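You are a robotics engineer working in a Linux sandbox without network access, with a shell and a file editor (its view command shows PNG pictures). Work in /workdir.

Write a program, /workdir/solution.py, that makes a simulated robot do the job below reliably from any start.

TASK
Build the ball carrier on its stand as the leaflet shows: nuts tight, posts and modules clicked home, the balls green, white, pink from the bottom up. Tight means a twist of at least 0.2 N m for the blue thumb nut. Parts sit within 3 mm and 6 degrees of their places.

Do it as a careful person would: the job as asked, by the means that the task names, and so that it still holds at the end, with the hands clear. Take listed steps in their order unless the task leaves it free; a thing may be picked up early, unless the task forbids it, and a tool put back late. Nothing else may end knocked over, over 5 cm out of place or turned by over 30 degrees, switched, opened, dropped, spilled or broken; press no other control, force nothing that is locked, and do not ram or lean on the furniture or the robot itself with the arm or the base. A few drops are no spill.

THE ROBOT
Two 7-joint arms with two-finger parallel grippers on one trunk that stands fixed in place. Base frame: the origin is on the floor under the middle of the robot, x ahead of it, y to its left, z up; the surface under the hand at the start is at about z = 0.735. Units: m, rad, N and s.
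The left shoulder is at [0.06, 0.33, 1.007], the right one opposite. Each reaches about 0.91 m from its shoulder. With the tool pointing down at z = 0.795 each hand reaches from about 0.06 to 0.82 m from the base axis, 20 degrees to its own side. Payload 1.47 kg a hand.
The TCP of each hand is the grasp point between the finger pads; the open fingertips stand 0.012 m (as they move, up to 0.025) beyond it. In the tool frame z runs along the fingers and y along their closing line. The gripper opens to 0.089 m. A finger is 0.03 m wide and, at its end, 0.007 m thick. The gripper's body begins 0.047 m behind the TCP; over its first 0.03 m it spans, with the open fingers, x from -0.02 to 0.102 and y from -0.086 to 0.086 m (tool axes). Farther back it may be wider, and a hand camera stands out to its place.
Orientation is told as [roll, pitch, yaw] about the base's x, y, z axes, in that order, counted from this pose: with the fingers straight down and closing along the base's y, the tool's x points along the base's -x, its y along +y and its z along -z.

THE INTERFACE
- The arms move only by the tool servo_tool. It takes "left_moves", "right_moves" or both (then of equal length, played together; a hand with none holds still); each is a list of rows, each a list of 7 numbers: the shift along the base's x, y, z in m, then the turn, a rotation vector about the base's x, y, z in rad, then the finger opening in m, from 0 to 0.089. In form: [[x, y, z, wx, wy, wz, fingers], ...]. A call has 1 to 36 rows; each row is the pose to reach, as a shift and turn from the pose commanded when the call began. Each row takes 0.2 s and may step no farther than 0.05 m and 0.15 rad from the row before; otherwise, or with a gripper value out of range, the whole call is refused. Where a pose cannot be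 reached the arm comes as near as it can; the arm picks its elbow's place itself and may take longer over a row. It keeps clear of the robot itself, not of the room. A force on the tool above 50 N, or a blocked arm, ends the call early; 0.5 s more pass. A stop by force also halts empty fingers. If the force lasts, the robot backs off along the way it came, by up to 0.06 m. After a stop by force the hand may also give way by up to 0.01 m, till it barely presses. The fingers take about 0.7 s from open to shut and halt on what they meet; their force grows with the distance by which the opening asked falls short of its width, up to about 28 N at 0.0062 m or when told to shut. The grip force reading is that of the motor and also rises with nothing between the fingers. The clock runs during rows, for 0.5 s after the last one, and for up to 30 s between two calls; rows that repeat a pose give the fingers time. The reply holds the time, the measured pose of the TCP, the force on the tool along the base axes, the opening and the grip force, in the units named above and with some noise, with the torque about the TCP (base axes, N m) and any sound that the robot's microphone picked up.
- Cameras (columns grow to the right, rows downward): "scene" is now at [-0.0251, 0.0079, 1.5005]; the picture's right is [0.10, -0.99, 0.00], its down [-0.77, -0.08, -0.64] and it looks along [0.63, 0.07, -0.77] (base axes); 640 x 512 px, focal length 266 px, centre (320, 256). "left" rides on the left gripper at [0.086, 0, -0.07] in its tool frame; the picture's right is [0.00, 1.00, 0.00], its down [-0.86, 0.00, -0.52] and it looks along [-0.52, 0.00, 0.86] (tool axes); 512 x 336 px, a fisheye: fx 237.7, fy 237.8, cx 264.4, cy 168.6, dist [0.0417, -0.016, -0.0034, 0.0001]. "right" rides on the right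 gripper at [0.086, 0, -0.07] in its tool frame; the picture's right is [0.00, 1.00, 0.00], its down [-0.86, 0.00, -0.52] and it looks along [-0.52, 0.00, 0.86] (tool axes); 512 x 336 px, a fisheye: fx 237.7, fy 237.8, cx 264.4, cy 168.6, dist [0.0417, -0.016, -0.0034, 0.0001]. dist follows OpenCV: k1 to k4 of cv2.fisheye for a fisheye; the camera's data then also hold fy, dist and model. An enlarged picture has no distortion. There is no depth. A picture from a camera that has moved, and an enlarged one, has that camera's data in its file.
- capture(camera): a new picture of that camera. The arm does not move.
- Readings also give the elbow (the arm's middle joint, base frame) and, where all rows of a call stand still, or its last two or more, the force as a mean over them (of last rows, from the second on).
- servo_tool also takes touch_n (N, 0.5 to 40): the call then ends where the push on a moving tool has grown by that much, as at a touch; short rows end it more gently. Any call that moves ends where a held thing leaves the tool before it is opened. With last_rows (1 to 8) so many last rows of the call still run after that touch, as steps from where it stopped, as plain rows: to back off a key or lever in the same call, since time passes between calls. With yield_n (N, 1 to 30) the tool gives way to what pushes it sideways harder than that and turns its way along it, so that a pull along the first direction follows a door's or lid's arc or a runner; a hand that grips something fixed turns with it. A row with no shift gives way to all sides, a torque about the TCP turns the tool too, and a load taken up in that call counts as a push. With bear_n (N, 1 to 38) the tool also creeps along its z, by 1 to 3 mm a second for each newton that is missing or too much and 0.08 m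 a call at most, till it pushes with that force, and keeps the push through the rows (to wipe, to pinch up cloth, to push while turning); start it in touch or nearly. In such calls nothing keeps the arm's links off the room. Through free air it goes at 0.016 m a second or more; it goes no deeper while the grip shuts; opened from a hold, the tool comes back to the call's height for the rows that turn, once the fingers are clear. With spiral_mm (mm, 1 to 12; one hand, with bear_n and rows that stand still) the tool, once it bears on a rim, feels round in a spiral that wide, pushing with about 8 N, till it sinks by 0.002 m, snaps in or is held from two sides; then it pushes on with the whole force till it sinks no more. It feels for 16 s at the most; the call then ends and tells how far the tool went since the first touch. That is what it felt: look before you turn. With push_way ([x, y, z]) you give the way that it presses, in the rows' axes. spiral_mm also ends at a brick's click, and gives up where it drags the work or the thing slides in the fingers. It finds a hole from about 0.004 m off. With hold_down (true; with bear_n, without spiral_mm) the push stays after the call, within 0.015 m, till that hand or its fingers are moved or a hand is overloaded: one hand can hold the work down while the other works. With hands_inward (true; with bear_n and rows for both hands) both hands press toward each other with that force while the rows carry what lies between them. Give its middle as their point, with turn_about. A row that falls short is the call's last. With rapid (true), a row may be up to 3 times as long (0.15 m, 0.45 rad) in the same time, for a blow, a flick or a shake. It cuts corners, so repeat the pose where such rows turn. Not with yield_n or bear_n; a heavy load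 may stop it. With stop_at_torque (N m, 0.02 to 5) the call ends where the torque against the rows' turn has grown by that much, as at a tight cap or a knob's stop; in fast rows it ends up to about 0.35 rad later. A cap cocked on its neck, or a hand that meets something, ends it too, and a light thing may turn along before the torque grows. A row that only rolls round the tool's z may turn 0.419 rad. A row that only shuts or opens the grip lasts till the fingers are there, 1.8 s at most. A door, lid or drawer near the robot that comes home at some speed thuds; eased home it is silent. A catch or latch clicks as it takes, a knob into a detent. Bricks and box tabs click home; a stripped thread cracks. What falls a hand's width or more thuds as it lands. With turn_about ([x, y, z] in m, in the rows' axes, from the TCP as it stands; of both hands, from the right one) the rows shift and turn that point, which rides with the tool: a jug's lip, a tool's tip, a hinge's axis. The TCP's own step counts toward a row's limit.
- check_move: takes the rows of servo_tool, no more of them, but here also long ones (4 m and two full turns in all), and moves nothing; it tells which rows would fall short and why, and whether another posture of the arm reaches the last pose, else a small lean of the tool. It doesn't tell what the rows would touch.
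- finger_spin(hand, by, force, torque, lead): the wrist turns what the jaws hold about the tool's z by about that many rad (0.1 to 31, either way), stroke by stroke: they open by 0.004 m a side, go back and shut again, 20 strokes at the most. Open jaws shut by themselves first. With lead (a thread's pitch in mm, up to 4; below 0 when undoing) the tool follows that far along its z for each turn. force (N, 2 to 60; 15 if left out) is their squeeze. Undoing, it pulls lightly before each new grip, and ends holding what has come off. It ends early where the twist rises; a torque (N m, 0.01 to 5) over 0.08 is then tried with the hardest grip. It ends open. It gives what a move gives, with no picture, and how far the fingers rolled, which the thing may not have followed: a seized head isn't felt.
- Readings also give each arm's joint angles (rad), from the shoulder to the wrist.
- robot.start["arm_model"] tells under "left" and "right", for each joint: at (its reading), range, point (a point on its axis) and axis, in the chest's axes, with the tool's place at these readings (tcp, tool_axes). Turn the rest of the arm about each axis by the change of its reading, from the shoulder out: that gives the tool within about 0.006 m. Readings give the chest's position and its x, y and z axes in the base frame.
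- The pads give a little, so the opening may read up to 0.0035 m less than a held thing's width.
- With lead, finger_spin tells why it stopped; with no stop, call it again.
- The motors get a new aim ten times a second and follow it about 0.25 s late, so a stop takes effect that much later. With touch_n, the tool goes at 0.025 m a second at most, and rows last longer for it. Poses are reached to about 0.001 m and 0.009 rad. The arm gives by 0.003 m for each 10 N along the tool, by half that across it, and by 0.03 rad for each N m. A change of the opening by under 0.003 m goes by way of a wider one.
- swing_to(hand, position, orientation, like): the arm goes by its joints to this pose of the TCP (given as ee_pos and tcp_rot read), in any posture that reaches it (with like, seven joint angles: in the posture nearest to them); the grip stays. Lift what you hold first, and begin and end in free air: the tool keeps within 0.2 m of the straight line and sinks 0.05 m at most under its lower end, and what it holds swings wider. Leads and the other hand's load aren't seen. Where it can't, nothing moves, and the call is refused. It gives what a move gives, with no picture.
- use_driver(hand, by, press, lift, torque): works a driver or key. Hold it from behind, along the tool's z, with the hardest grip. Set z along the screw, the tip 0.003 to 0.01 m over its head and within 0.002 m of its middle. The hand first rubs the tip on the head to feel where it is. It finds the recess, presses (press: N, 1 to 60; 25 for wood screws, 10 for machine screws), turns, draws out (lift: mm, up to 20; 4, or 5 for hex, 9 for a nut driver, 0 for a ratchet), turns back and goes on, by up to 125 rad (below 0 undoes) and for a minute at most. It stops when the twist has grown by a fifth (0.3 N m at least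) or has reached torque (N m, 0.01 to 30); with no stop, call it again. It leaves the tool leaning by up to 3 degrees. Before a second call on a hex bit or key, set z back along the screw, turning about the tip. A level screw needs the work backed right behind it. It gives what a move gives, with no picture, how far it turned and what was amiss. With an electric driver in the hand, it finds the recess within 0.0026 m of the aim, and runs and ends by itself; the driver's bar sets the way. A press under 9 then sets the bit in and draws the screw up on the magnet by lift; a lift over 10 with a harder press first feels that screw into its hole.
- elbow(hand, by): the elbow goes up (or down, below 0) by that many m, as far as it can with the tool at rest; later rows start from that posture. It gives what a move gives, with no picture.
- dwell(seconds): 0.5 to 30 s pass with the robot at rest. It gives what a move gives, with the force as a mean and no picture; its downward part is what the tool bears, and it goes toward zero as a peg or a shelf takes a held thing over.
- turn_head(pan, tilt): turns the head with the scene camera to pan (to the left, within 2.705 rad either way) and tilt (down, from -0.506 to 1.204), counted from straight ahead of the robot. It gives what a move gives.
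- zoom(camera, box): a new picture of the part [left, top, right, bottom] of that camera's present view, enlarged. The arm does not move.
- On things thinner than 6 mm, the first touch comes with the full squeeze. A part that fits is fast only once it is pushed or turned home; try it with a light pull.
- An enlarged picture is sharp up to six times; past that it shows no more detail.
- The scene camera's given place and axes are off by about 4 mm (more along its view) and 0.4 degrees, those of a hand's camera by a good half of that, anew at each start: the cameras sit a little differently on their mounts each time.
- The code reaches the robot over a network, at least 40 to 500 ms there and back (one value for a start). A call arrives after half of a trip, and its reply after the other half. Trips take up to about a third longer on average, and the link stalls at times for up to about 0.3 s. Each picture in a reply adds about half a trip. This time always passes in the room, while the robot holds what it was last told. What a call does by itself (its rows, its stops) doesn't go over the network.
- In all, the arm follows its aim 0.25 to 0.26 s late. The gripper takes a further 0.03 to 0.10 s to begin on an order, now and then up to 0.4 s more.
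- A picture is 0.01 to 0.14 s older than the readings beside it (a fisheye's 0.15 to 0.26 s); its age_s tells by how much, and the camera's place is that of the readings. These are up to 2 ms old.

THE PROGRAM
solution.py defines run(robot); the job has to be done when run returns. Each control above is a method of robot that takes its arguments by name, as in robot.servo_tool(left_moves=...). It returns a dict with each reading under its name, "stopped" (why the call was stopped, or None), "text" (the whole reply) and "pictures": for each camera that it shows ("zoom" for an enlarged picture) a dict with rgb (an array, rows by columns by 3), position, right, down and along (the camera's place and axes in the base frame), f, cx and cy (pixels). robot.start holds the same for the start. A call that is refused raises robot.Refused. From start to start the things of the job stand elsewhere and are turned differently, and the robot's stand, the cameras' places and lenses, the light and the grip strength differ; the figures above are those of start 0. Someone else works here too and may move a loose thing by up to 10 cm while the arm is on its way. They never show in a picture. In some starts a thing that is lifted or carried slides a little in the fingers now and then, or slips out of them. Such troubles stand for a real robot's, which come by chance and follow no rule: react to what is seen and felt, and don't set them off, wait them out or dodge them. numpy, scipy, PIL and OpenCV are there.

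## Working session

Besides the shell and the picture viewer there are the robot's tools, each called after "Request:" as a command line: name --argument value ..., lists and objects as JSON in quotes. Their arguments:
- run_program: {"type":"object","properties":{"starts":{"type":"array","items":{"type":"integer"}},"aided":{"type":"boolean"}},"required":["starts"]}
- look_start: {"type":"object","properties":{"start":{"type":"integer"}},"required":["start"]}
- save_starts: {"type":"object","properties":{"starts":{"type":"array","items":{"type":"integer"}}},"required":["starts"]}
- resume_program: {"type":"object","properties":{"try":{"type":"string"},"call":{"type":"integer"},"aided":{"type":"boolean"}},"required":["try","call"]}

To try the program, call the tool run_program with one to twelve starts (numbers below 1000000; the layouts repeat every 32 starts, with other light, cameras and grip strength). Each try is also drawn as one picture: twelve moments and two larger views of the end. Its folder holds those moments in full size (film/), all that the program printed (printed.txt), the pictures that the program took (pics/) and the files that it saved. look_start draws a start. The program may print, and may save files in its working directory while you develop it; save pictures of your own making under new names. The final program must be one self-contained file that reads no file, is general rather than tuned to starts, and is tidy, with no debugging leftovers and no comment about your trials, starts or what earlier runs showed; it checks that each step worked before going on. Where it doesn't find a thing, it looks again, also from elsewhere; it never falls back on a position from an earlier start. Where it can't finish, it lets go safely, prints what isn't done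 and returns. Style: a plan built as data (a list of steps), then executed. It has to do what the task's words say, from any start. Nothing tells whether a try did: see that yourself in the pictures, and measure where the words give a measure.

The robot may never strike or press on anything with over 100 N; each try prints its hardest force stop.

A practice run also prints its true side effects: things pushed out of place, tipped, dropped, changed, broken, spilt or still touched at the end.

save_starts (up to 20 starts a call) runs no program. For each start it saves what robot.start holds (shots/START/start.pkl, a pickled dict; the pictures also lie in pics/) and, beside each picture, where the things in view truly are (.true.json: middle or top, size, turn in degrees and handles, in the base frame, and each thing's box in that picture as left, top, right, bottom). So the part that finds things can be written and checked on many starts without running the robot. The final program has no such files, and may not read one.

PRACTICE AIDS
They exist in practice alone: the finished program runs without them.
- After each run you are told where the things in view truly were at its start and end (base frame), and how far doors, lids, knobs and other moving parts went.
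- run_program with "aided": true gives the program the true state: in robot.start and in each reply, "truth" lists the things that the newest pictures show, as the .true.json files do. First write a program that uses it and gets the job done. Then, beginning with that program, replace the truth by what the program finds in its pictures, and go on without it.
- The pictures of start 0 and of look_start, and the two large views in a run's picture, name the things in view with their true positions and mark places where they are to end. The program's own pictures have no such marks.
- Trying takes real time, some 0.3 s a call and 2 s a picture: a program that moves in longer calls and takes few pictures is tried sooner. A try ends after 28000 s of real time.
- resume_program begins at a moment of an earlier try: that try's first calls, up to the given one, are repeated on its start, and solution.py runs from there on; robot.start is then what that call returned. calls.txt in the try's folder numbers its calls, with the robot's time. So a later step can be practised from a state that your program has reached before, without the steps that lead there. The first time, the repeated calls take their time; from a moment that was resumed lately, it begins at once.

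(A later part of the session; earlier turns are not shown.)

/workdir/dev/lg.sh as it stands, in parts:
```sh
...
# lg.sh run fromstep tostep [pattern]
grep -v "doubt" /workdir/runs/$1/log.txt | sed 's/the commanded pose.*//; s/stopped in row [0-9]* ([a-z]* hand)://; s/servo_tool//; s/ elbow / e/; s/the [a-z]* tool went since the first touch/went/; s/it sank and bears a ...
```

Request:
run_program --starts '[2,4,6,15,18,33,41,10,12,16,19,8]'

```text
start 2: the program ran to its end; ended at 2707 s after 941 calls; force stops 0; side effects: cart ball pink on the floor; picture: runs/020_start2/film.png
truly, at the start (base frame, m): cart chassis middle [0.467, 0.25, 0.758], turned -82.0 degrees; wheelset middle [0.568, 0.331, 0.765], turned 1.0 degrees; wheelset middle [0.645, 0.292, 0.765], turned 178.0 degrees; cart deck middle [0.468, -0.071, 0.743], turned -88.0 degrees; teal rack frame middle [0.356, 0.4, 0.74], turned 98.0 degrees; purple rack frame middle [0.357, 0.174, 0.74], turned -8.0 degrees; green cargo ball middle [0.364, -0.148, 0.761], turned -54.0 degrees; white cargo ball middle [0.563, -0.108, 0.769], turned 90.0 degrees; pink cargo ball middle [0.376, -0.254, 0.761], turned 45.0 degrees; rack cross middle [0.462, 0.498, 0.747], turned 42.0 degrees; blue thumb nut middle [0.633, -0.078, 0.742], turned -78.0 degrees; blue thumb nut middle [0.659, 0.1, 0.742], turned 76.0 degrees; drive motor middle [0.504, -0.328, 0.752], turned -100.0 degrees; battery block middle [0.363, -0.033, 0.75], turned 15.0 degrees; receiver block middle [0.649, 0.012, 0.746], turned 60.0 degrees; headlamp middle [0.738, -0.323, 0.75], turned 7.0 degrees
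truly, at the end (base frame, m): cart chassis middle [0.573, 0.116, 0.78], turned -91.0 degrees; wheelset middle [0.574, 0.22, 0.773], turned 90.0 degrees; wheelset middle [0.573, 0.0, 0.773], turned 89.0 degrees; cart deck middle [0.573, 0.11, 0.789], turned -91.0 degrees; teal rack frame middle [0.356, 0.4, 0.74], turned 98.0 degrees; purple rack frame middle [0.357, 0.174, 0.74], turned -8.0 degrees; green cargo ball middle [0.364, -0.148, 0.761], turned -54.0 degrees; white cargo ball middle [0.563, -0.108, 0.769], turned 90.0 degrees; pink cargo ball middle [-0.541, -0.65, 0.026], turned -5.0 degrees; rack cross middle [0.462, 0.498, 0.747], turned 42.0 degrees; blue thumb nut middle [0.572, 0.04, 0.798], turned 152.0 degrees; blue thumb nut middle [0.574, 0.18, 0.798], turned 44.0 degrees; drive motor middle [0.393, 0.064, 0.752], turned 100.0 degrees; battery block middle [0.572, 0.072, 0.806], turned -91.0 degrees; receiver block middle [0.572, 0.072, 0.826], turned 89.0 degrees; headlamp middle [0.574, 0.222, 0.806], turned 89.0 degrees
skipped 7 the pink ball is nowhere to be seen
stopped at 13 no hand can bring the post
calls 941 real 3005 clicks 6

start 4: the program ran to its end; ended at 1810 s after 653 calls; force stops 0; side effects: none; picture: runs/020_start4/film.png
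truly, at the start (base frame, m): cart chassis middle [0.54, 0.443, 0.758], turned 92.0 degrees; wheelset middle [0.739, 0.5, 0.763], turned 34.0 degrees; wheelset middle [0.713, 0.268, 0.763], turned 107.0 degrees; cart deck middle [0.524, 0.044, 0.743], turned -90.0 degrees; teal rack frame middle [0.41, 0.144, 0.74], turned -22.0 degrees; purple rack frame middle [0.452, 0.347, 0.74], turned -97.0 degrees; green cargo ball middle [0.49, -0.233, 0.761], turned -159.0 degrees; white cargo ball middle [0.868, -0.125, 0.761], turned 115.0 degrees; pink cargo ball middle [0.766, 0.002, 0.761], turned 86.0 degrees; rack cross middle [0.437, 0.484, 0.747], turned -39.0 degrees; blue thumb nut middle [0.691, 0.165, 0.742], turned -149.0 degrees; blue thumb nut middle [0.36, 0.349, 0.742], turned -160.0 degrees; drive motor middle [0.778, -0.258, 0.752], turned 82.0 degrees; battery block middle [0.431, -0.016, 0.75], turned -115.0 degrees; receiver block middle [0.738, -0.048, 0.746], turned -180.0 degrees; headlamp middle [0.416, -0.086, 0.75], turned -114.0 degrees
truly, at the end (base frame, m): cart chassis middle [0.623, 0.166, 0.78], turned -89.0 degrees; wheelset middle [0.624, 0.05, 0.773], turned 91.0 degrees; wheelset middle [0.62, 0.27, 0.773], turned 91.0 degrees; cart deck middle [0.623, 0.16, 0.789], turned -89.0 degrees; teal rack frame middle [0.623, 0.18, 0.867], turned 91.0 degrees; purple rack frame middle [0.623, 0.18, 0.949], turned 1.0 degrees; green cargo ball middle [0.618, 0.18, 0.817], turned 51.0 degrees; white cargo ball middle [0.624, 0.181, 0.869], turned -129.0 degrees; pink cargo ball middle [0.623, 0.172, 0.92], turned -33.0 degrees; rack cross middle [0.622, 0.18, 0.966], turned 1.0 degrees; blue thumb nut middle [0.622, 0.23, 0.798], turned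 -78.0 degrees; blue thumb nut middle [0.624, 0.09, 0.798], turned -30.0 degrees; drive motor middle [0.638, 0.05, 0.808], turned -89.0 degrees; battery block middle [0.623, 0.122, 0.806], turned 91.0 degrees; receiver block middle [0.623, 0.122, 0.826], turned 91.0 degrees; headlamp middle [0.621, 0.28, 0.806], turned -89.0 degrees
all done
calls 653 real 1918 clicks 7

start 6: the program ran to its end; ended at 1351 s after 590 calls; force stops 0; side effects: none; picture: runs/020_start6/film.png
truly, at the start (base frame, m): cart chassis middle [0.587, 0.254, 0.758], turned -86.0 degrees; wheelset middle [0.775, 0.379, 0.765], turned -22.0 degrees; wheelset middle [0.737, 0.24, 0.763], turned -78.0 degrees; cart deck middle [0.576, -0.099, 0.743], turned -90.0 degrees; teal rack frame middle [0.467, 0.113, 0.74], turned -66.0 degrees; purple rack frame middle [0.459, 0.239, 0.74], turned -22.0 degrees; green cargo ball middle [0.804, -0.196, 0.761], turned 59.0 degrees; white cargo ball middle [0.581, -0.396, 0.761], turned 80.0 degrees; pink cargo ball middle [0.748, -0.108, 0.761], turned -59.0 degrees; rack cross middle [0.456, -0.019, 0.747], turned -20.0 degrees; blue thumb nut middle [0.427, 0.316, 0.742], turned -77.0 degrees; blue thumb nut middle [0.448, -0.242, 0.742], turned -145.0 degrees; drive motor middle [0.484, -0.325, 0.752], turned 42.0 degrees; battery block middle [0.572, -0.275, 0.75], turned 143.0 degrees; receiver block middle [0.477, -0.151, 0.746], turned -82.0 degrees; headlamp middle [0.739, 0.004, 0.75], turned -58.0 degrees
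truly, at the end (base frame, m): cart chassis middle [0.673, 0.067, 0.78], turned -90.0 degrees; wheelset middle [0.673, 0.171, 0.773], turned -89.0 degrees; wheelset middle [0.671, -0.049, 0.773], turned -90.0 degrees; cart deck middle [0.672, 0.061, 0.789], turned -90.0 degrees; teal rack frame middle [0.672, 0.081, 0.866], turned -90.0 degrees; purple rack frame middle [0.672, 0.081, 0.948], turned -90.0 degrees; green cargo ball middle [0.677, 0.081, 0.817], turned 97.0 degrees; white cargo ball middle [0.67, 0.082, 0.868], turned -117.0 degrees; pink cargo ball middle [0.672, 0.073, 0.92], turned -29.0 degrees; rack cross middle [0.672, 0.081, 0.965], turned -90.0 degrees; blue thumb nut middle [0.673, 0.131, 0.798], turned 65.0 degrees; blue thumb nut middle [0.673, -0.009, 0.798], turned 40.0 degrees; drive motor middle [0.686, -0.049, 0.808], turned -90.0 degrees; battery block middle [0.672, 0.023, 0.806], turned 90.0 degrees; receiver block middle [0.672, 0.023, 0.826], turned 90.0 degrees; headlamp middle [0.673, 0.181, 0.806], turned -90.0 degrees
all done
calls 590 real 1605 clicks 8

start 15: the program ran to its end; ended at 1661 s after 630 calls; force stops 0; side effects: none; picture: runs/020_start15/film.png
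truly, at the start (base frame, m): cart chassis middle [0.584, 0.252, 0.758], turned -92.0 degrees; wheelset middle [0.725, 0.544, 0.763], turned -159.0 degrees; wheelset middle [0.708, 0.295, 0.765], turned 46.0 degrees; cart deck middle [0.514, -0.037, 0.743], turned -83.0 degrees; teal rack frame middle [0.459, 0.197, 0.74], turned -86.0 degrees; purple rack frame middle [0.478, 0.322, 0.74], turned 45.0 degrees; green cargo ball middle [0.737, -0.318, 0.761], turned 113.0 degrees; white cargo ball middle [0.594, -0.314, 0.761], turned -167.0 degrees; pink cargo ball middle [0.86, -0.24, 0.761], turned -97.0 degrees; rack cross middle [0.518, 0.502, 0.747], turned -176.0 degrees; blue thumb nut middle [0.782, 0.068, 0.742], turned 98.0 degrees; blue thumb nut middle [0.6, -0.032, 0.742], turned -114.0 degrees; drive motor middle [0.554, -0.226, 0.752], turned -106.0 degrees; battery block middle [0.74, 0.182, 0.75], turned -12.0 degrees; receiver block middle [0.505, -0.313, 0.746], turned -45.0 degrees; headlamp middle [0.437, -0.264, 0.75], turned 24.0 degrees
truly, at the end (base frame, m): cart chassis middle [0.673, 0.117, 0.78], turned -90.0 degrees; wheelset middle [0.675, 0.001, 0.773], turned -89.0 degrees; wheelset middle [0.671, 0.221, 0.773], turned 91.0 degrees; cart deck middle [0.672, 0.11, 0.789], turned -90.0 degrees; teal rack frame middle [0.671, 0.13, 0.866], turned 0.0 degrees; purple rack frame middle [0.672, 0.13, 0.948], turned -180.0 degrees; green cargo ball middle [0.677, 0.13, 0.817], turned 145.0 degrees; white cargo ball middle [0.67, 0.131, 0.868], turned -139.0 degrees; pink cargo ball middle [0.672, 0.123, 0.92], turned -68.0 degrees; rack cross middle [0.672, 0.13, 0.965], turned -180.0 degrees; blue thumb nut middle [0.673, 0.041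, 0.798], turned -179.0 degrees; blue thumb nut middle [0.672, 0.181, 0.798], turned -124.0 degrees; drive motor middle [0.686, 0.0, 0.808], turned -90.0 degrees; battery block middle [0.672, 0.072, 0.806], turned 90.0 degrees; receiver block middle [0.672, 0.072, 0.826], turned 91.0 degrees; headlamp middle [0.671, 0.23, 0.806], turned -90.0 degrees
all done
calls 630 real 1874 clicks 8

start 18: the program ran to its end; ended at 1958 s after 808 calls; force stops 0; side effects: none; picture: runs/020_start18/film.png
truly, at the start (base frame, m): cart chassis middle [0.443, 0.255, 0.758], turned -88.0 degrees; wheelset middle [0.699, 0.503, 0.763], turned -165.0 degrees; wheelset middle [0.629, 0.309, 0.763], turned -36.0 degrees; cart deck middle [0.411, -0.039, 0.743], turned -90.0 degrees; teal rack frame middle [0.314, 0.125, 0.74], turned -159.0 degrees; purple rack frame middle [0.335, 0.317, 0.74], turned -117.0 degrees; green cargo ball middle [0.455, -0.278, 0.761], turned -55.0 degrees; white cargo ball middle [0.681, -0.294, 0.761], turned 106.0 degrees; pink cargo ball middle [0.75, -0.162, 0.761], turned -147.0 degrees; rack cross middle [0.403, 0.467, 0.747], turned -134.0 degrees; blue thumb nut middle [0.332, -0.055, 0.742], turned -75.0 degrees; blue thumb nut middle [0.31, 0.023, 0.742], turned -7.0 degrees; drive motor middle [0.602, -0.059, 0.752], turned -98.0 degrees; battery block middle [0.36, -0.263, 0.75], turned 136.0 degrees; receiver block middle [0.329, -0.134, 0.746], turned -68.0 degrees; headlamp middle [0.617, 0.048, 0.75], turned -149.0 degrees
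truly, at the end (base frame, m): cart chassis middle [0.523, 0.116, 0.78], turned -89.0 degrees; wheelset middle [0.524, -0.001, 0.773], turned -89.0 degrees; wheelset middle [0.523, 0.22, 0.773], turned -90.0 degrees; cart deck middle [0.523, 0.109, 0.789], turned -89.0 degrees; teal rack frame middle [0.522, 0.128, 0.866], turned -89.0 degrees; purple rack frame middle [0.522, 0.129, 0.948], turned -89.0 degrees; green cargo ball middle [0.522, 0.129, 0.817], turned 156.0 degrees; white cargo ball middle [0.681, -0.294, 0.761], turned 106.0 degrees; pink cargo ball middle [0.75, -0.162, 0.761], turned -147.0 degrees; rack cross middle [0.403, 0.467, 0.747], turned -134.0 degrees; blue thumb nut middle [0.524, 0.04, 0.798], turned -72.0 degrees; blue thumb nut middle [0.522, 0.18, 0.798], turned 13.0 degrees; drive motor middle [0.537, -0.001, 0.808], turned -90.0 degrees; battery block middle [0.523, 0.071, 0.806], turned -90.0 degrees; receiver block middle [0.523, 0.071, 0.826], turned 91.0 degrees; headlamp middle [0.522, 0.229, 0.806], turned -90.0 degrees
stopped at 17 the white ball is nowhere to be seen
calls 808 real 2071 clicks 8

start 33: the program ran to its end; ended at 1657 s after 550 calls; force stops 0; side effects: none; picture: runs/020_start33/film.png
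truly, at the start (base frame, m): cart chassis middle [0.537, 0.335, 0.758], turned -90.0 degrees; wheelset middle [0.833, 0.584, 0.763], turned -94.0 degrees; wheelset middle [0.679, 0.329, 0.763], turned 70.0 degrees; cart deck middle [0.506, 0.011, 0.743], turned -85.0 degrees; teal rack frame middle [0.432, 0.309, 0.74], turned -98.0 degrees; purple rack frame middle [0.411, 0.409, 0.74], turned -97.0 degrees; green cargo ball middle [0.7, -0.22, 0.761], turned -28.0 degrees; white cargo ball middle [0.722, 0.224, 0.761], turned 31.0 degrees; pink cargo ball middle [0.74, -0.108, 0.761], turned -151.0 degrees; rack cross middle [0.502, 0.538, 0.747], turned -160.0 degrees; blue thumb nut middle [0.403, 0.498, 0.742], turned -117.0 degrees; blue thumb nut middle [0.708, 0.137, 0.742], turned -118.0 degrees; drive motor middle [0.419, -0.196, 0.752], turned 131.0 degrees; battery block middle [0.4, 0.055, 0.75], turned 77.0 degrees; receiver block middle [0.518, -0.171, 0.746], turned -160.0 degrees; headlamp middle [0.552, -0.244, 0.75], turned 67.0 degrees
truly, at the end (base frame, m): cart chassis middle [0.623, 0.216, 0.78], turned -90.0 degrees; wheelset middle [0.624, 0.1, 0.773], turned -91.0 degrees; wheelset middle [0.622, 0.32, 0.773], turned 90.0 degrees; cart deck middle [0.623, 0.209, 0.789], turned -90.0 degrees; teal rack frame middle [0.623, 0.229, 0.866], turned 90.0 degrees; purple rack frame middle [0.623, 0.23, 0.948], turned 0.0 degrees; green cargo ball middle [0.623, 0.234, 0.817], turned -119.0 degrees; white cargo ball middle [0.624, 0.227, 0.868], turned -176.0 degrees; pink cargo ball middle [0.623, 0.237, 0.919], turned -53.0 degrees; rack cross middle [0.623, 0.23, 0.965], turned -90.0 degrees; blue thumb nut middle [0.623, 0.14, 0.798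], turned -132.0 degrees; blue thumb nut middle [0.623, 0.28, 0.798], turned -55.0 degrees; drive motor middle [0.636, 0.099, 0.808], turned -91.0 degrees; battery block middle [0.623, 0.171, 0.806], turned 90.0 degrees; receiver block middle [0.623, 0.171, 0.826], turned 90.0 degrees; headlamp middle [0.623, 0.329, 0.806], turned -91.0 degrees
all done
calls 550 real 1795 clicks 8

start 41: the program ran to its end; ended at 1280 s after 528 calls; force stops 0; side effects: none; picture: runs/020_start41/film.png
truly, at the start (base frame, m): cart chassis middle [0.45, 0.252, 0.758], turned -95.0 degrees; wheelset middle [0.69, 0.443, 0.763], turned -177.0 degrees; wheelset middle [0.608, 0.341, 0.767], turned -90.0 degrees; cart deck middle [0.475, -0.071, 0.743], turned -92.0 degrees; teal rack frame middle [0.618, 0.217, 0.74], turned 73.0 degrees; purple rack frame middle [0.345, 0.283, 0.74], turned 122.0 degrees; green cargo ball middle [0.634, -0.06, 0.761], turned 169.0 degrees; white cargo ball middle [0.607, -0.357, 0.761], turned 45.0 degrees; pink cargo ball middle [0.662, 0.11, 0.761], turned 41.0 degrees; rack cross middle [0.489, 0.469, 0.747], turned 172.0 degrees; blue thumb nut middle [0.565, -0.005, 0.742], turned -77.0 degrees; blue thumb nut middle [0.352, -0.32, 0.742], turned -86.0 degrees; drive motor middle [0.7, -0.293, 0.752], turned -46.0 degrees; battery block middle [0.38, -0.11, 0.75], turned 123.0 degrees; receiver block middle [0.355, 0.035, 0.746], turned 41.0 degrees; headlamp middle [0.453, -0.281, 0.75], turned 179.0 degrees
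truly, at the end (base frame, m): cart chassis middle [0.573, 0.116, 0.78], turned -89.0 degrees; wheelset middle [0.573, 0.0, 0.773], turned -89.0 degrees; wheelset middle [0.571, 0.22, 0.773], turned -89.0 degrees; cart deck middle [0.572, 0.11, 0.789], turned -90.0 degrees; teal rack frame middle [0.573, 0.131, 0.866], turned -180.0 degrees; purple rack frame middle [0.573, 0.13, 0.948], turned 90.0 degrees; green cargo ball middle [0.569, 0.129, 0.817], turned -86.0 degrees; white cargo ball middle [0.574, 0.131, 0.869], turned 166.0 degrees; pink cargo ball middle [0.572, 0.123, 0.92], turned 94.0 degrees; rack cross middle [0.573, 0.13, 0.965], turned -90.0 degrees; blue thumb nut middle [0.572, 0.18, 0.798], turned -143.0 degrees; blue thumb nut middle [0.574, 0.04, 0.798], turned -26.0 degrees; drive motor middle [0.587, 0.0, 0.808], turned -90.0 degrees; battery block middle [0.573, 0.072, 0.806], turned -90.0 degrees; receiver block middle [0.573, 0.072, 0.826], turned 91.0 degrees; headlamp middle [0.572, 0.23, 0.806], turned -91.0 degrees
all done
calls 528 real 1513 clicks 8

start 10: the program ran to its end; ended at 1521 s after 622 calls; force stops 0; side effects: none; picture: runs/020_start10/film.png
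truly, at the start (base frame, m): cart chassis middle [0.528, 0.33, 0.758], turned -88.0 degrees; wheelset middle [0.654, 0.53, 0.765], turned -158.0 degrees; wheelset middle [0.658, 0.391, 0.767], turned -90.0 degrees; cart deck middle [0.478, -0.016, 0.743], turned -81.0 degrees; teal rack frame middle [0.407, 0.19, 0.74], turned 50.0 degrees; purple rack frame middle [0.427, 0.322, 0.74], turned -54.0 degrees; green cargo ball middle [0.435, -0.21, 0.761], turned -48.0 degrees; white cargo ball middle [0.752, -0.246, 0.761], turned -179.0 degrees; pink cargo ball middle [0.666, -0.313, 0.761], turned 131.0 degrees; rack cross middle [0.474, 0.542, 0.747], turned 9.0 degrees; blue thumb nut middle [0.602, 0.04, 0.742], turned 130.0 degrees; blue thumb nut middle [0.385, -0.055, 0.742], turned -138.0 degrees; drive motor middle [0.797, -0.162, 0.752], turned 80.0 degrees; battery block middle [0.697, 0.172, 0.75], turned -67.0 degrees; receiver block middle [0.676, 0.028, 0.746], turned 71.0 degrees; headlamp middle [0.545, -0.271, 0.75], turned 19.0 degrees
truly, at the end (base frame, m): cart chassis middle [0.623, 0.166, 0.78], turned -89.0 degrees; wheelset middle [0.624, 0.05, 0.773], turned -90.0 degrees; wheelset middle [0.622, 0.271, 0.773], turned -89.0 degrees; cart deck middle [0.623, 0.161, 0.789], turned -89.0 degrees; teal rack frame middle [0.623, 0.181, 0.866], turned -179.0 degrees; purple rack frame middle [0.623, 0.181, 0.948], turned -89.0 degrees; green cargo ball middle [0.623, 0.177, 0.817], turned 103.0 degrees; white cargo ball middle [0.621, 0.182, 0.869], turned -148.0 degrees; pink cargo ball middle [0.623, 0.189, 0.92], turned 163.0 degrees; rack cross middle [0.623, 0.181, 0.965], turned 1.0 degrees; blue thumb nut middle [0.624, 0.09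, 0.798], turned 169.0 degrees; blue thumb nut middle [0.622, 0.23, 0.798], turned -79.0 degrees; drive motor middle [0.638, 0.051, 0.808], turned -90.0 degrees; battery block middle [0.623, 0.123, 0.806], turned -90.0 degrees; receiver block middle [0.623, 0.123, 0.826], turned -89.0 degrees; headlamp middle [0.622, 0.281, 0.806], turned -90.0 degrees
all done
calls 622 real 1714 clicks 8

start 12: the program ran to its end; ended at 1114 s after 596 calls; force stops 0; side effects: none; picture: runs/020_start12/film.png
truly, at the start (base frame, m): cart chassis middle [0.429, 0.236, 0.758], turned -94.0 degrees; wheelset middle [0.545, 0.315, 0.767], turned 0.0 degrees; wheelset middle [0.6, -0.018, 0.763], turned -178.0 degrees; cart deck middle [0.42, -0.101, 0.743], turned -91.0 degrees; teal rack frame middle [0.328, 0.1, 0.74], turned -178.0 degrees; purple rack frame middle [0.326, 0.299, 0.74], turned -72.0 degrees; green cargo ball middle [0.361, -0.324, 0.761], turned -59.0 degrees; white cargo ball middle [0.277, -0.334, 0.761], turned 95.0 degrees; pink cargo ball middle [0.405, -0.252, 0.761], turned -5.0 degrees; rack cross middle [0.685, 0.424, 0.747], turned -21.0 degrees; blue thumb nut middle [0.585, 0.135, 0.742], turned 54.0 degrees; blue thumb nut middle [0.528, -0.083, 0.742], turned 95.0 degrees; drive motor middle [0.452, -0.38, 0.752], turned -96.0 degrees; battery block middle [0.28, -0.114, 0.75], turned -120.0 degrees; receiver block middle [0.638, -0.144, 0.746], turned -17.0 degrees; headlamp middle [0.735, -0.28, 0.75], turned 23.0 degrees
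truly, at the end (base frame, m): cart chassis middle [0.523, 0.066, 0.78], turned -90.0 degrees; wheelset middle [0.522, 0.17, 0.773], turned 90.0 degrees; wheelset middle [0.523, -0.049, 0.773], turned -90.0 degrees; cart deck middle [0.42, -0.101, 0.743], turned -91.0 degrees; teal rack frame middle [0.328, 0.1, 0.74], turned -178.0 degrees; purple rack frame middle [0.326, 0.299, 0.74], turned -72.0 degrees; green cargo ball middle [0.361, -0.324, 0.761], turned -59.0 degrees; white cargo ball middle [0.277, -0.334, 0.761], turned 95.0 degrees; pink cargo ball middle [0.405, -0.252, 0.761], turned -5.0 degrees; rack cross middle [0.685, 0.424, 0.747], turned -21.0 degrees; blue thumb nut middle [0.324, 0.191, 0.742], turned 130.0 degrees; blue thumb nut middle [0.321, -0.05, 0.742], turned 15.0 degrees; drive motor middle [0.452, -0.38, 0.752], turned -96.0 degrees; battery block middle [0.28, -0.114, 0.75], turned -120.0 degrees; receiver block middle [0.638, -0.144, 0.746], turned -17.0 degrees; headlamp middle [0.735, -0.28, 0.75], turned 23.0 degrees
stopped at 3 it took too many moves
calls 596 real 1210 clicks 0

start 16: the program ran to its end; ended at 1088 s after 571 calls; force stops 0; side effects: none; picture: runs/020_start16/film.png
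truly, at the start (base frame, m): cart chassis middle [0.48, 0.34, 0.758], turned -95.0 degrees; wheelset middle [0.701, 0.583, 0.763], turned -140.0 degrees; wheelset middle [0.584, 0.366, 0.765], turned -14.0 degrees; cart deck middle [0.481, 0.007, 0.743], turned -91.0 degrees; teal rack frame middle [0.354, 0.208, 0.74], turned -42.0 degrees; purple rack frame middle [0.377, 0.545, 0.74], turned 144.0 degrees; green cargo ball middle [0.624, -0.298, 0.761], turned -124.0 degrees; white cargo ball middle [0.793, -0.252, 0.761], turned -58.0 degrees; pink cargo ball middle [0.455, -0.183, 0.761], turned 10.0 degrees; rack cross middle [0.374, 0.394, 0.747], turned -156.0 degrees; blue thumb nut middle [0.371, -0.147, 0.742], turned 148.0 degrees; blue thumb nut middle [0.338, 0.32, 0.742], turned -88.0 degrees; drive motor middle [0.399, 0.084, 0.752], turned -13.0 degrees; battery block middle [0.648, -0.004, 0.75], turned -81.0 degrees; receiver block middle [0.332, 0.1, 0.746], turned 81.0 degrees; headlamp middle [0.383, -0.241, 0.75], turned -67.0 degrees
truly, at the end (base frame, m): cart chassis middle [0.573, 0.166, 0.78], turned -91.0 degrees; wheelset middle [0.574, 0.27, 0.773], turned -90.0 degrees; wheelset middle [0.573, 0.05, 0.773], turned -91.0 degrees; cart deck middle [0.481, 0.007, 0.743], turned -91.0 degrees; teal rack frame middle [0.354, 0.208, 0.74], turned -42.0 degrees; purple rack frame middle [0.377, 0.545, 0.74], turned 144.0 degrees; green cargo ball middle [0.624, -0.298, 0.761], turned -124.0 degrees; white cargo ball middle [0.793, -0.252, 0.761], turned -58.0 degrees; pink cargo ball middle [0.455, -0.183, 0.761], turned 10.0 degrees; rack cross middle [0.374, 0.394, 0.747], turned -156.0 degrees; blue thumb nut middle [0.371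, -0.147, 0.742], turned 148.0 degrees; blue thumb nut middle [0.338, 0.32, 0.742], turned -88.0 degrees; drive motor middle [0.373, -0.01, 0.752], turned 0.0 degrees; battery block middle [0.648, -0.004, 0.75], turned -81.0 degrees; receiver block middle [0.332, 0.1, 0.746], turned 81.0 degrees; headlamp middle [0.383, -0.241, 0.75], turned -67.0 degrees
stopped at 3 it took too many moves
calls 571 real 1205 clicks 0

start 19: the program ran to its end; ended at 1374 s after 553 calls; force stops 0; side effects: none; picture: runs/020_start19/film.png
truly, at the start (base frame, m): cart chassis middle [0.481, 0.213, 0.758], turned -92.0 degrees; wheelset middle [0.461, 0.48, 0.763], turned -23.0 degrees; wheelset middle [0.678, 0.373, 0.765], turned 20.0 degrees; cart deck middle [0.457, -0.145, 0.743], turned -97.0 degrees; teal rack frame middle [0.377, 0.084, 0.74], turned -77.0 degrees; purple rack frame middle [0.606, 0.203, 0.74], turned -158.0 degrees; green cargo ball middle [0.69, -0.312, 0.761], turned -127.0 degrees; white cargo ball middle [0.525, -0.379, 0.761], turned 32.0 degrees; pink cargo ball middle [0.707, -0.401, 0.761], turned 49.0 degrees; rack cross middle [0.404, 0.462, 0.747], turned 60.0 degrees; blue thumb nut middle [0.549, -0.071, 0.742], turned -78.0 degrees; blue thumb nut middle [0.362, -0.289, 0.742], turned 144.0 degrees; drive motor middle [0.728, -0.221, 0.752], turned 55.0 degrees; battery block middle [0.338, -0.032, 0.75], turned 43.0 degrees; receiver block middle [0.341, -0.205, 0.746], turned 174.0 degrees; headlamp middle [0.452, -0.315, 0.75], turned -129.0 degrees
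truly, at the end (base frame, m): cart chassis middle [0.573, 0.066, 0.78], turned -90.0 degrees; wheelset middle [0.574, -0.05, 0.773], turned -90.0 degrees; wheelset middle [0.571, 0.17, 0.773], turned 90.0 degrees; cart deck middle [0.574, 0.06, 0.789], turned -90.0 degrees; teal rack frame middle [0.573, 0.079, 0.866], turned 0.0 degrees; purple rack frame middle [0.573, 0.079, 0.948], turned -90.0 degrees; green cargo ball middle [0.575, 0.082, 0.817], turned 83.0 degrees; white cargo ball middle [0.573, 0.078, 0.869], turned -109.0 degrees; pink cargo ball middle [0.574, 0.087, 0.92], turned -86.0 degrees; rack cross middle [0.573, 0.079, 0.965], turned -90.0 degrees; blue thumb nut middle [0.573, 0.13, 0.798], turned 82.0 degrees; blue thumb nut middle [0.574, -0.01, 0.798], turned -118.0 degrees; drive motor middle [0.588, -0.05, 0.808], turned -89.0 degrees; battery block middle [0.574, 0.022, 0.806], turned -90.0 degrees; receiver block middle [0.574, 0.022, 0.826], turned -90.0 degrees; headlamp middle [0.573, 0.18, 0.806], turned -90.0 degrees
all done
calls 553 real 1574 clicks 8

start 8: the program ran to its end; ended at 1765 s after 595 calls; force stops 0; side effects: none; picture: runs/020_start8/film.png
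truly, at the start (base frame, m): cart chassis middle [0.445, 0.471, 0.758], turned -91.0 degrees; wheelset middle [0.531, 0.58, 0.765], turned -5.0 degrees; wheelset middle [0.569, 0.361, 0.763], turned -102.0 degrees; cart deck middle [0.427, 0.044, 0.743], turned -95.0 degrees; teal rack frame middle [0.328, 0.304, 0.74], turned 26.0 degrees; purple rack frame middle [0.616, 0.287, 0.74], turned -69.0 degrees; green cargo ball middle [0.309, -0.208, 0.761], turned 119.0 degrees; white cargo ball middle [0.308, -0.022, 0.761], turned 129.0 degrees; pink cargo ball middle [0.486, -0.232, 0.761], turned -55.0 degrees; rack cross middle [0.322, 0.414, 0.747], turned -63.0 degrees; blue thumb nut middle [0.582, 0.07, 0.742], turned -149.0 degrees; blue thumb nut middle [0.615, 0.174, 0.742], turned -65.0 degrees; drive motor middle [0.391, -0.126, 0.752], turned -80.0 degrees; battery block middle [0.332, 0.139, 0.75], turned -120.0 degrees; receiver block middle [0.289, -0.116, 0.746], turned -19.0 degrees; headlamp middle [0.298, 0.05, 0.75], turned 79.0 degrees
truly, at the end (base frame, m): cart chassis middle [0.523, 0.217, 0.78], turned -90.0 degrees; wheelset middle [0.524, 0.101, 0.773], turned 90.0 degrees; wheelset middle [0.523, 0.321, 0.773], turned -90.0 degrees; cart deck middle [0.523, 0.21, 0.789], turned -90.0 degrees; teal rack frame middle [0.522, 0.23, 0.866], turned 90.0 degrees; purple rack frame middle [0.523, 0.23, 0.948], turned 0.0 degrees; green cargo ball middle [0.528, 0.23, 0.817], turned -71.0 degrees; white cargo ball middle [0.521, 0.23, 0.868], turned -96.0 degrees; pink cargo ball middle [0.531, 0.23, 0.919], turned -110.0 degrees; rack cross middle [0.524, 0.23, 0.965], turned 0.0 degrees; blue thumb nut middle [0.523, 0.141, 0.798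], turned 36.0 degrees; blue thumb nut middle [0.523, 0.281, 0.798], turned 6.0 degrees; drive motor middle [0.537, 0.1, 0.808], turned -91.0 degrees; battery block middle [0.523, 0.172, 0.806], turned -90.0 degrees; receiver block middle [0.523, 0.172, 0.826], turned -90.0 degrees; headlamp middle [0.523, 0.33, 0.806], turned -90.0 degrees
all done
calls 595 real 1781 clicks 8
```

```bash
cd /workdir; cat /tmp/s1.txt /tmp/s2.txt | grep -E "NONE|NOROUTE|TIMEOUT|Error|\[" | cut -c1-260; cat /tmp/s1.txt /tmp/s2.txt | wc -l; for s in 12 16; do echo == $s; grep -E "MOVE|TROUBLE|moved|found" runs/020_start$s/log.txt | cut -c1-150 | head -16; done
```

```text
    exec("if 1:"+src.split("if __name__=='__main__':")[1].replace("move.cost>1.5","move.cost>6").replace("t0>10","t0>40"))
IndexError: list index out of range
126 TIMEOUT
132 <nut l10/1.0 to 512,-80> <receiver r-42/14.9 to 472,-80> post:r-30/8.3 [post 55s] <green ball r0/0.0 to 492,-60> <pink ball r0/0.0 to 492,-60> 189s
107 <headlamp l0/0.0 to 426,160> <purple frame l0/0.0 to 442,660> <battery r10/5.4 to 502,-19> [post 74s] [post 61s] [pink 43s] <cross r10/2.8 to 502,-39> 324s
125 <wheelset l0/0.0 to 452,247> <purple frame l20/3.9 to 472,507> [post 57s] [post 41s] 214s
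139 <wheelset l0/0.5 to 532,47> <white ball r10/0.5 to 512,-32> purple frame:NONE 70s
66
== 12
45 t108 MOVE nut left 0 0.00 [529.3 -82.6 -0.0 y0.1] to [324.3 -50.1 0.0 y0.0] (0, 0, 0, 0, np.float64(0.0), np.float64(5.8))
64 t144 MOVE nut left 0 0.45 [585.5 135.1 -0.0 y0.1] to [324.3 189.9 0.0 y0.0] (0, 0, 0, 0, np.float64(0.0), np.float64(5.8))
83 t184 MOVE chassis right 0 0.00 [429.0 230.4 -0.0 y-93.5] to None (0, 0, 0, 0, np.float64(0.0), np.float64(10.0))
104 t238 MOVE wheelset left 0 1.34 [549.0 316.6 0.3 y2.5] to None (0, 90, 0, 0, np.float64(0.0), np.float64(5.5))
124 t275 MOVE wheelset left 0 0.64 [600.5 -17.9 0.3 y1.7] to None (0, 90, 0, 0, np.float64(0.0), np.float64(5.5))
144 t310 MOVE nut left 0 0.00 [324.3 -50.1 0.0 y0.0] to [322.8 -49.5 0.0 y0.0] (0, 0, 0, 0, np.float64(0.0), np.float64(5.8))
163 t344 MOVE nut left 0 0.00 [322.8 -49.5 0.0 y0.0] to [322.8 -49.5 0.0 y0.0] (0, 0, 0, 0, np.float64(0.0), np.float64(5.8))
182 t378 MOVE nut left 0 0.00 [322.8 -49.5 0.0 y0.0] to [322.8 -49.5 0.0 y0.0] (0, 0, 0, 0, np.float64(0.0), np.float64(5.8))
201 t412 MOVE nut left 0 0.00 [322.8 -49.5 0.0 y0.0] to [322.8 -49.5 0.0 y0.0] (0, 0, 0, 0, np.float64(0.0), np.float64(5.8))
220 t446 MOVE nut left 0 0.00 [322.8 -49.5 0.0 y0.0] to [322.8 -49.5 0.0 y0.0] (0, 0, 0, 0, np.float64(0.0), np.float64(5.8))
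239 t481 MOVE nut left 0 0.00 [322.8 -49.5 0.0 y0.0] to [322.8 -49.5 0.0 y0.0] (0, 0, 0, 0, np.float64(0.0), np.float64(5.8))
258 t515 MOVE nut left 0 0.00 [322.8 -49.5 0.0 y0.0] to [322.8 -49.5 0.0 y0.0] (0, 0, 0, 0, np.float64(0.0), np.float64(5.8))
277 t549 MOVE nut left 0 0.00 [322.8 -49.5 0.0 y0.0] to [322.8 -49.5 0.0 y0.0] (0, 0, 0, 0, np.float64(0.0), np.float64(5.8))
296 t585 MOVE nut left 0 0.00 [322.8 -49.5 0.0 y0.0] to [322.8 -49.5 0.0 y0.0] (0, 0, 0, 0, np.float64(0.0), np.float64(5.8))
315 t618 MOVE nut left 0 0.00 [322.8 -49.5 0.0 y0.0] to [322.8 -49.5 0.0 y0.0] (0, 0, 0, 0, np.float64(0.0), np.float64(5.8))
334 t651 MOVE nut left 0 0.00 [322.8 -49.5 0.0 y0.0] to [322.8 -49.5 0.0 y0.0] (0, 0, 0, 0, np.float64(0.0), np.float64(5.8))
== 16
40 t98 MOVE wheelset left 0 0.00 [585.5 364.6 0.3 y163.6] to [353.6 -50.5 0.3 y0.0] (0, 90, 0, 0, np.float64(0.0), np.float64(5.5))
59 t139 MOVE chassis left 0 0.00 [479.0 332.4 -0.0 y-95.1] to None (0, 0, 0, 0, np.float64(0.0), np.float64(10.0))
79 t182 MOVE wheelset left 0 1.42 [701.1 582.0 0.3 y39.7] to None (0, 90, 0, 0, np.float64(0.0), np.float64(5.5))
99 t218 MOVE wheelset left 0 0.64 [353.6 -50.5 0.3 y0.0] to None (0, 90, 0, 0, np.float64(0.0), np.float64(5.5))
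119 t254 MOVE motor left 0 0.00 [395.7 69.0 -0.0 y-13.1] to [373.5 -24.4 -0.0 y0.0] (0, 90, 0, 0, np.float64(0.0), np.float64(10.0))
138 t292 MOVE motor left 0 0.00 [373.5 -24.4 -0.0 y0.0] to [373.5 -24.4 -0.0 y0.0] (0, 90, 0, 0, np.float64(0.0), np.float64(10.0))
157 t328 MOVE motor left 0 0.00 [373.5 -24.4 -0.0 y0.0] to [373.5 -24.4 -0.0 y0.0] (0, 90, 0, 0, np.float64(0.0), np.float64(10.0))
176 t365 MOVE motor left 0 0.00 [373.5 -24.4 -0.0 y0.0] to [373.5 -24.4 -0.0 y0.0] (0, 90, 0, 0, np.float64(0.0), np.float64(10.0))
195 t400 MOVE motor left 0 0.00 [373.5 -24.4 -0.0 y0.0] to [373.5 -24.4 -0.0 y0.0] (0, 90, 0, 0, np.float64(0.0), np.float64(10.0))
214 t435 MOVE motor left 0 0.00 [373.5 -24.4 -0.0 y0.0] to [373.5 -24.4 -0.0 y0.0] (0, 90, 0, 0, np.float64(0.0), np.float64(10.0))
233 t470 MOVE motor left 0 0.00 [373.5 -24.4 -0.0 y0.0] to [373.5 -24.4 -0.0 y0.0] (0, 90, 0, 0, np.float64(0.0), np.float64(10.0))
252 t505 MOVE motor left 0 0.00 [373.5 -24.4 -0.0 y0.0] to [373.5 -24.4 -0.0 y0.0] (0, 90, 0, 0, np.float64(0.0), np.float64(10.0))
271 t539 MOVE motor left 0 0.00 [373.5 -24.4 -0.0 y0.0] to [373.5 -24.4 -0.0 y0.0] (0, 90, 0, 0, np.float64(0.0), np.float64(10.0))
290 t572 MOVE motor left 0 0.00 [373.5 -24.4 -0.0 y0.0] to [373.5 -24.4 -0.0 y0.0] (0, 90, 0, 0, np.float64(0.0), np.float64(10.0))
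309 t607 MOVE motor left 0 0.00 [373.5 -24.4 -0.0 y0.0] to [373.5 -24.4 -0.0 y0.0] (0, 90, 0, 0, np.float64(0.0), np.float64(10.0))
328 t641 MOVE motor left 0 0.00 [373.5 -24.4 -0.0 y0.0] to [373.5 -24.4 -0.0 y0.0] (0, 90, 0, 0, np.float64(0.0), np.float64(10.0))
```

```bash
cd /workdir && for s in 4 6 15 33 41 10 19 8; do echo == $s; grep -E "TROUBLE|moved|found|examine|pop|thud" runs/020_start$s/log.txt | cut -c1-170; done
```

```text
== 4
43 t121 TROUBLE the wheelset lies otherwise than was planned for
231 t856 TROUBLE the headlamp lies otherwise than was planned for
449 t1342    > servo_tool heard: pop heard: pop
520 t1498    > servo_tool heard: snap, pop heard: snap, pop
560 t1592    > servo_tool heard: thud heard: thud
== 6
85 t186 TROUBLE the jaws did not close on the headlamp
91 t194 moved headlamp [740.0 1.7 -0.0 y-57.2] [774.5 62.5 -0.0 y-59.7]
229 t719 TROUBLE the headlamp lies otherwise than was planned for
238 t735 TROUBLE the headlamp lies otherwise than was planned for
518 t1231    > servo_tool heard: thud heard: thud
== 15
191 t564 TROUBLE the nut is not where it was
205 t600 examine nut (781.62 67.73 750.00) 3 0.76 [780.9 67.1 1.7 y-0.8 t-0.2,1.3] exam001
205 t600 found nut [781.9 67.1 0.0 y-171.3] False
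530 t1452    > servo_tool heard: thud heard: thud
567 t1534    > servo_tool heard: thud heard: thud
== 33
174 t649 TROUBLE the nut is not where it was
188 t679 examine nut (402.26 496.96 750.00) 3 0.77 [402.3 496.8 1.5 y0.6 t0.5,-1.6] exam001
188 t679 found nut [401.8 496.7 0.0 y16.6] False
486 t1539    > servo_tool heard: thud heard: thud
== 41
315 t887 examine post (597.41 155.70 873.74) 3 0.75 [597.3 156.0 56.6 y-89.8 t0.1,-0.0] exam001
483 t1207    > servo_tool heard: thud heard: thud
== 10
166 t356 TROUBLE the jaws did not close on the nut
172 t364 moved nut [385.5 -55.4 -0.0 y0.1] [437.4 -81.0 -0.0 y-0.0]
521 t1318    > servo_tool heard: thud heard: thud
558 t1400    > servo_tool heard: thud heard: thud
== 19
486 t1245    > servo_tool heard: thud heard: thud
== 8
529 t1620    > servo_tool heard: thud heard: thud
```

```bash
cd /workdir && cat dev/lg.sh; for s in 2 18; do echo == $s; grep -E "MOVE|TROUBLE|moved|found|examine|pop|thud" runs/020_start$s/log.txt | sed 's/np.float64//g' | cut -c1-170 | awk -v s=$s '(s==2 && $1>190) || (s==18 && $1>480)'; done
```

```text
#!/bin/bash
# lg.sh run fromstep tostep [pattern]
grep -v "doubt" /workdir/runs/$1/log.txt | sed 's/the commanded pose.*//; s/stopped in row [0-9]* ([a-z]* hand)://; s/servo_tool//; s/ elbow / e/; s/the [a-z]* tool went since the first touch/went/; s/it sank and bears again, or is held from two sides/SANK/; s/ heard: [a-z]*$//' | awk -v a="STEP $2 " -v b="STEP $3 " 'index($0,a){p=1} index($0,b){p=0} p' | grep -E "${4:-.}" | cut -c1-190
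== 2
202 t453 MOVE nut left 0 0.00 [656.9 100.4 -0.0 y-0.1] to None (0, 0, 0, 0, (0.0), (5.8))
210 t472 TROUBLE stopped in row 8 (left hand): the held thing left the tool; the commanded pose is now the measured one
224 t504 examine nut (662.23 78.58 750.00) 3 0.75 [676.8 78.5 1.6 y0.1 t1.3,-0.9] exam002
224 t504 found nut [676.8 78.3 0.0 y55.7] False
224 t504 MOVE nut left 0 0.01 [676.8 78.3 0.0 y55.7] to None (0, 0, 0, 0, (0.0), (5.8))
251 t700 MOVE nut right 0 0.05 [371.8 61.2 -0.0 y0.0] to None (0, 0, 0, 0, (0.0), (5.8))
280 t906 MOVE headlamp right 20 3.92 [739.8 -322.1 -0.0 y-175.0] to None (0, 0, 0, 20, (7.04), (12.0))
302 t953 MOVE motor right 0 0.03 [488.2 -326.6 -0.0 y-99.4] to None (0, 270, 0, 0, (0.0), (10.0))
310 t973    > servo_tool heard: thud, thud / stopped in row 18 (right hand): the held thing left the tool heard: thud, thud
310 t973 TROUBLE stopped in row 18 (right hand): the held thing left the tool; the commanded pose is now the measured one
327 t1011 examine motor (418.07 -209.71 750.00) 3 0.63 [428.4 -193.2 12.0 y100.7 t86.7,10.6] exam003
327 t1011 found motor [428.5 -192.9 12.2 y100.8 t89.3,11.4] True
327 t1011 MOVE pink ball left 0 0.00 [374.5 -254.1 -0.0 y-0.1] to [411.9 58.3 -0.0 y0.0] (0,)
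332 t1042 TROUBLE the pink ball is not where it was
346 t1073 examine pink ball (374.49 -254.07 750.00) 3 0.00 None exam004
363 t1107 TROUBLE the pink ball is nowhere to be seen
377 t1137 examine pink ball (374.49 -254.07 750.00) 3 0.00 None exam005
394 t1171 TROUBLE the pink ball is nowhere to be seen
408 t1201 examine pink ball (374.49 -254.07 750.00) 3 0.00 None exam006
425 t1234 TROUBLE the pink ball is nowhere to be seen
439 t1263 examine pink ball (374.49 -254.07 750.00) 3 0.00 None exam007
456 t1297 TROUBLE the pink ball is nowhere to be seen
470 t1327 examine pink ball (374.49 -254.07 750.00) 3 0.00 None exam008
487 t1360 TROUBLE the pink ball is nowhere to be seen
501 t1390 examine pink ball (374.49 -254.07 750.00) 3 0.00 None exam009
518 t1425 TROUBLE the pink ball is nowhere to be seen
532 t1456 examine pink ball (374.49 -254.07 750.00) 3 0.00 None exam010
549 t1489 TROUBLE the pink ball is nowhere to be seen
555 t1496 MOVE motor right 50 24.26 [428.5 -192.9 12.2 y100.8 t89.3,11.4] to [431.9 91.5 -0.0 y180.0] (5, 180, 0, -40, 9, 6)
582 t1559 examine motor (426.90 87.40 750.00) 3 0.61 [431.0 92.8 0.5 y-179.2 t0.4,1.0] exam011
582 t1559 found motor [431.3 92.7 0.0 y-179.1] False
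582 t1559 MOVE battery left 0 0.00 [360.5 -32.3 -0.0 y14.8] to None (0, 0, 0, 0, (0.0), (10.0))
606 t1623 MOVE receiver right 0 0.00 [471.8 -258.8 -0.0 y90.0] to None (0, 0, 0, 0, (0.0), (9.0))
609 t1633 TROUBLE the receiver lies otherwise than was planned for
615 t1643 MOVE receiver right 0 0.00 [472.5 -268.4 -0.0 y128.7] to None (0, 0, 0, 0, (0.0), (9.0))
622 t1658 TROUBLE the receiver has left the hand
635 t1687 examine receiver (447.49 -253.84 750.00) 3 0.88 [460.7 -259.3 1.2 y133.1 t0.9,0.9] exam012
635 t1687 found receiver [461.0 -259.5 0.0 y133.3] False
635 t1687 MOVE receiver right 0 0.00 [461.0 -259.5 0.0 y133.3] to None (0, 0, 0, 0, (0.0), (9.0))
655 t1733 MOVE post left 10 1.14 [632.1 -121.5 15.0 y89.9] to None (0, 0, 0, 10, (0.0), (20.0))
677 t1774 MOVE post right 10 0.78 [632.0 -167.5 15.0 y89.9] to None (0, 0, 0, 10, (0.0), (20.0))
698 t1812 MOVE post right 10 0.78 [632.0 -213.5 15.0 y89.9] to None (0, 0, 0, 10, (0.0), (20.0))
706 t1833 TROUBLE stopped in row 18 (right hand): the held thing left the tool; the commanded pose is now the measured one
720 t1864 examine post (588.69 -47.91 750.00) 3 0.93 [609.9 -124.0 8.6 y114.9 t-57.0,-32.0] exam013
727 t1903 examine post (571.07 -59.60 778.12) 3 0.94 [610.0 -124.2 9.2 y115.8 t-56.9,-32.3] exam014
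727 t1903 found post [610.0 -124.2 9.2 y-58.9 t-56.0,-33.8] True
727 t1903 MOVE post right -10 0.79 [631.9 -259.5 15.0 y89.9] to None (0, 0, 0, -10, (-0.0), (20.0))
757 t1981 MOVE motor left 0 0.00 [431.3 92.7 0.0 y-179.1] to [425.2 78.3 -0.0 y90.0] (0, 90, 0, 0, (0.0), (10.0))
784 t2069 examine motor (415.13 78.58 750.00) 3 0.62 [427.6 78.5 0.1 y89.6 t1.9,-0.2] exam015
784 t2069 found motor [427.5 77.8 -0.0 y89.6] False
784 t2069 MOVE motor left 0 0.00 [427.5 77.8 -0.0 y89.6] to [425.2 78.3 -0.0 y90.0] (0, 90, 0, 0, (0.0), (10.0))
813 t2152 examine motor (185.68 528.66 750.00) 3 0.00 None exam016
822 t2187 examine motor (385.71 78.58 750.00) 3 0.75 [425.6 77.8 0.1 y89.6 t-1.3,0.1] exam017
822 t2187 found motor [425.6 78.2 0.0 y89.5] False
822 t2187 MOVE motor left 0 0.00 [425.6 78.2 0.0 y89.5] to [425.2 78.3 -0.0 y90.0] (0, 90, 0, 0, (0.0), (10.0))
848 t2262 examine motor (185.68 528.66 750.00) 3 0.00 None exam018
855 t2290 examine motor (232.74 493.36 750.00) 3 0.00 None exam019
863 t2321 examine motor (411.94 78.29 750.00) 3 0.73 [426.4 77.3 -0.0 y89.7 t-2.1,0.2] exam020
863 t2321 found motor [426.5 78.0 0.0 y89.6] False
863 t2321 MOVE motor left 0 0.00 [426.5 78.0 0.0 y89.6] to [425.2 78.3 -0.0 y90.0] (0, 90, 0, 0, (0.0), (10.0))
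881 t2378 MOVE motor left 0 0.00 [425.2 78.3 -0.0 y90.0] to [425.2 78.3 -0.0 y90.0] (0, 90, 0, 0, (0.0), (10.0))
900 t2436 MOVE motor left 0 0.00 [425.2 78.3 -0.0 y90.0] to [425.2 78.3 -0.0 y90.0] (0, 90, 0, 0, (0.0), (10.0))
909 t2478 TROUBLE the motor has left the hand
923 t2509 examine motor (391.60 63.87 750.00) 3 0.67 [407.4 66.4 0.2 y99.7 t1.9,-0.1] exam021
923 t2509 found motor [407.3 65.7 0.0 y99.7] False
923 t2509 TROUBLE no hand can bring the post
929 t2546 TROUBLE no hand can bring the post
931 t2546 TROUBLE no hand can bring the post
933 t2546 TROUBLE no hand can bring the post
935 t2546 TROUBLE no hand can bring the post
937 t2546 TROUBLE no hand can bring the post
939 t2546 TROUBLE no hand can bring the post
941 t2546 TROUBLE no hand can bring the post
== 18
484 t1207    > servo_tool heard: thud heard: thud
490 t1214 MOVE white ball right 0 0.39 [681.9 -295.0 0.0 y-0.2] to None (0,)
493 t1223 TROUBLE the white ball is not where it was
507 t1257 examine white ball (681.90 -294.96 750.00) 3 0.48 [678.9 -296.8 -0.1 y-0.4 t-6.8,5.4] exam002
525 t1301 TROUBLE the white ball is nowhere to be seen
539 t1326 examine white ball (185.76 531.51 750.00) 3 0.00 None exam003
549 t1354 examine white ball (681.90 -294.96 750.00) 3 0.50 [678.9 -296.9 0.2 y-0.4 t-6.9,5.0] exam004
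567 t1399 TROUBLE the white ball is nowhere to be seen
581 t1427 examine white ball (681.90 -294.96 750.00) 3 0.50 [681.3 -294.0 -0.3 y-0.2 t-0.9,-0.5] exam005
599 t1472 TROUBLE the white ball is nowhere to be seen
613 t1497 examine white ball (235.76 490.33 750.00) 3 0.00 None exam006
623 t1524 examine white ball (681.90 -294.96 750.00) 3 0.50 [680.3 -293.2 -0.4 y0.0 t0.6,1.8] exam007
641 t1567 TROUBLE the white ball is nowhere to be seen
655 t1595 examine white ball (185.76 534.45 750.00) 3 0.00 None exam008
665 t1626 examine white ball (681.90 -294.96 750.00) 3 0.47 [681.0 -293.3 -0.1 y0.0 t0.2,0.3] exam009
683 t1670 TROUBLE the white ball is nowhere to be seen
696 t1691 examine white ball (185.76 531.51 750.00) 3 0.00 None exam010
706 t1718 examine white ball (681.90 -294.96 750.00) 3 0.49 [678.5 -296.5 -0.4 y-0.4 t-7.1,5.3] exam011
724 t1764 TROUBLE the white ball is nowhere to be seen
738 t1789 examine white ball (185.76 531.51 750.00) 3 0.00 None exam012
748 t1817 examine white ball (681.90 -294.96 750.00) 3 0.49 [678.7 -295.5 -0.3 y-0.2 t-4.2,5.3] exam013
766 t1861 TROUBLE the white ball is nowhere to be seen
780 t1885 examine white ball (185.76 531.51 750.00) 3 0.00 None exam014
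790 t1913 examine white ball (681.90 -294.96 750.00) 3 0.47 [680.9 -293.1 -0.3 y0.0 t0.1,0.3] exam015
808 t1957 TROUBLE the white ball is nowhere to be seen
```

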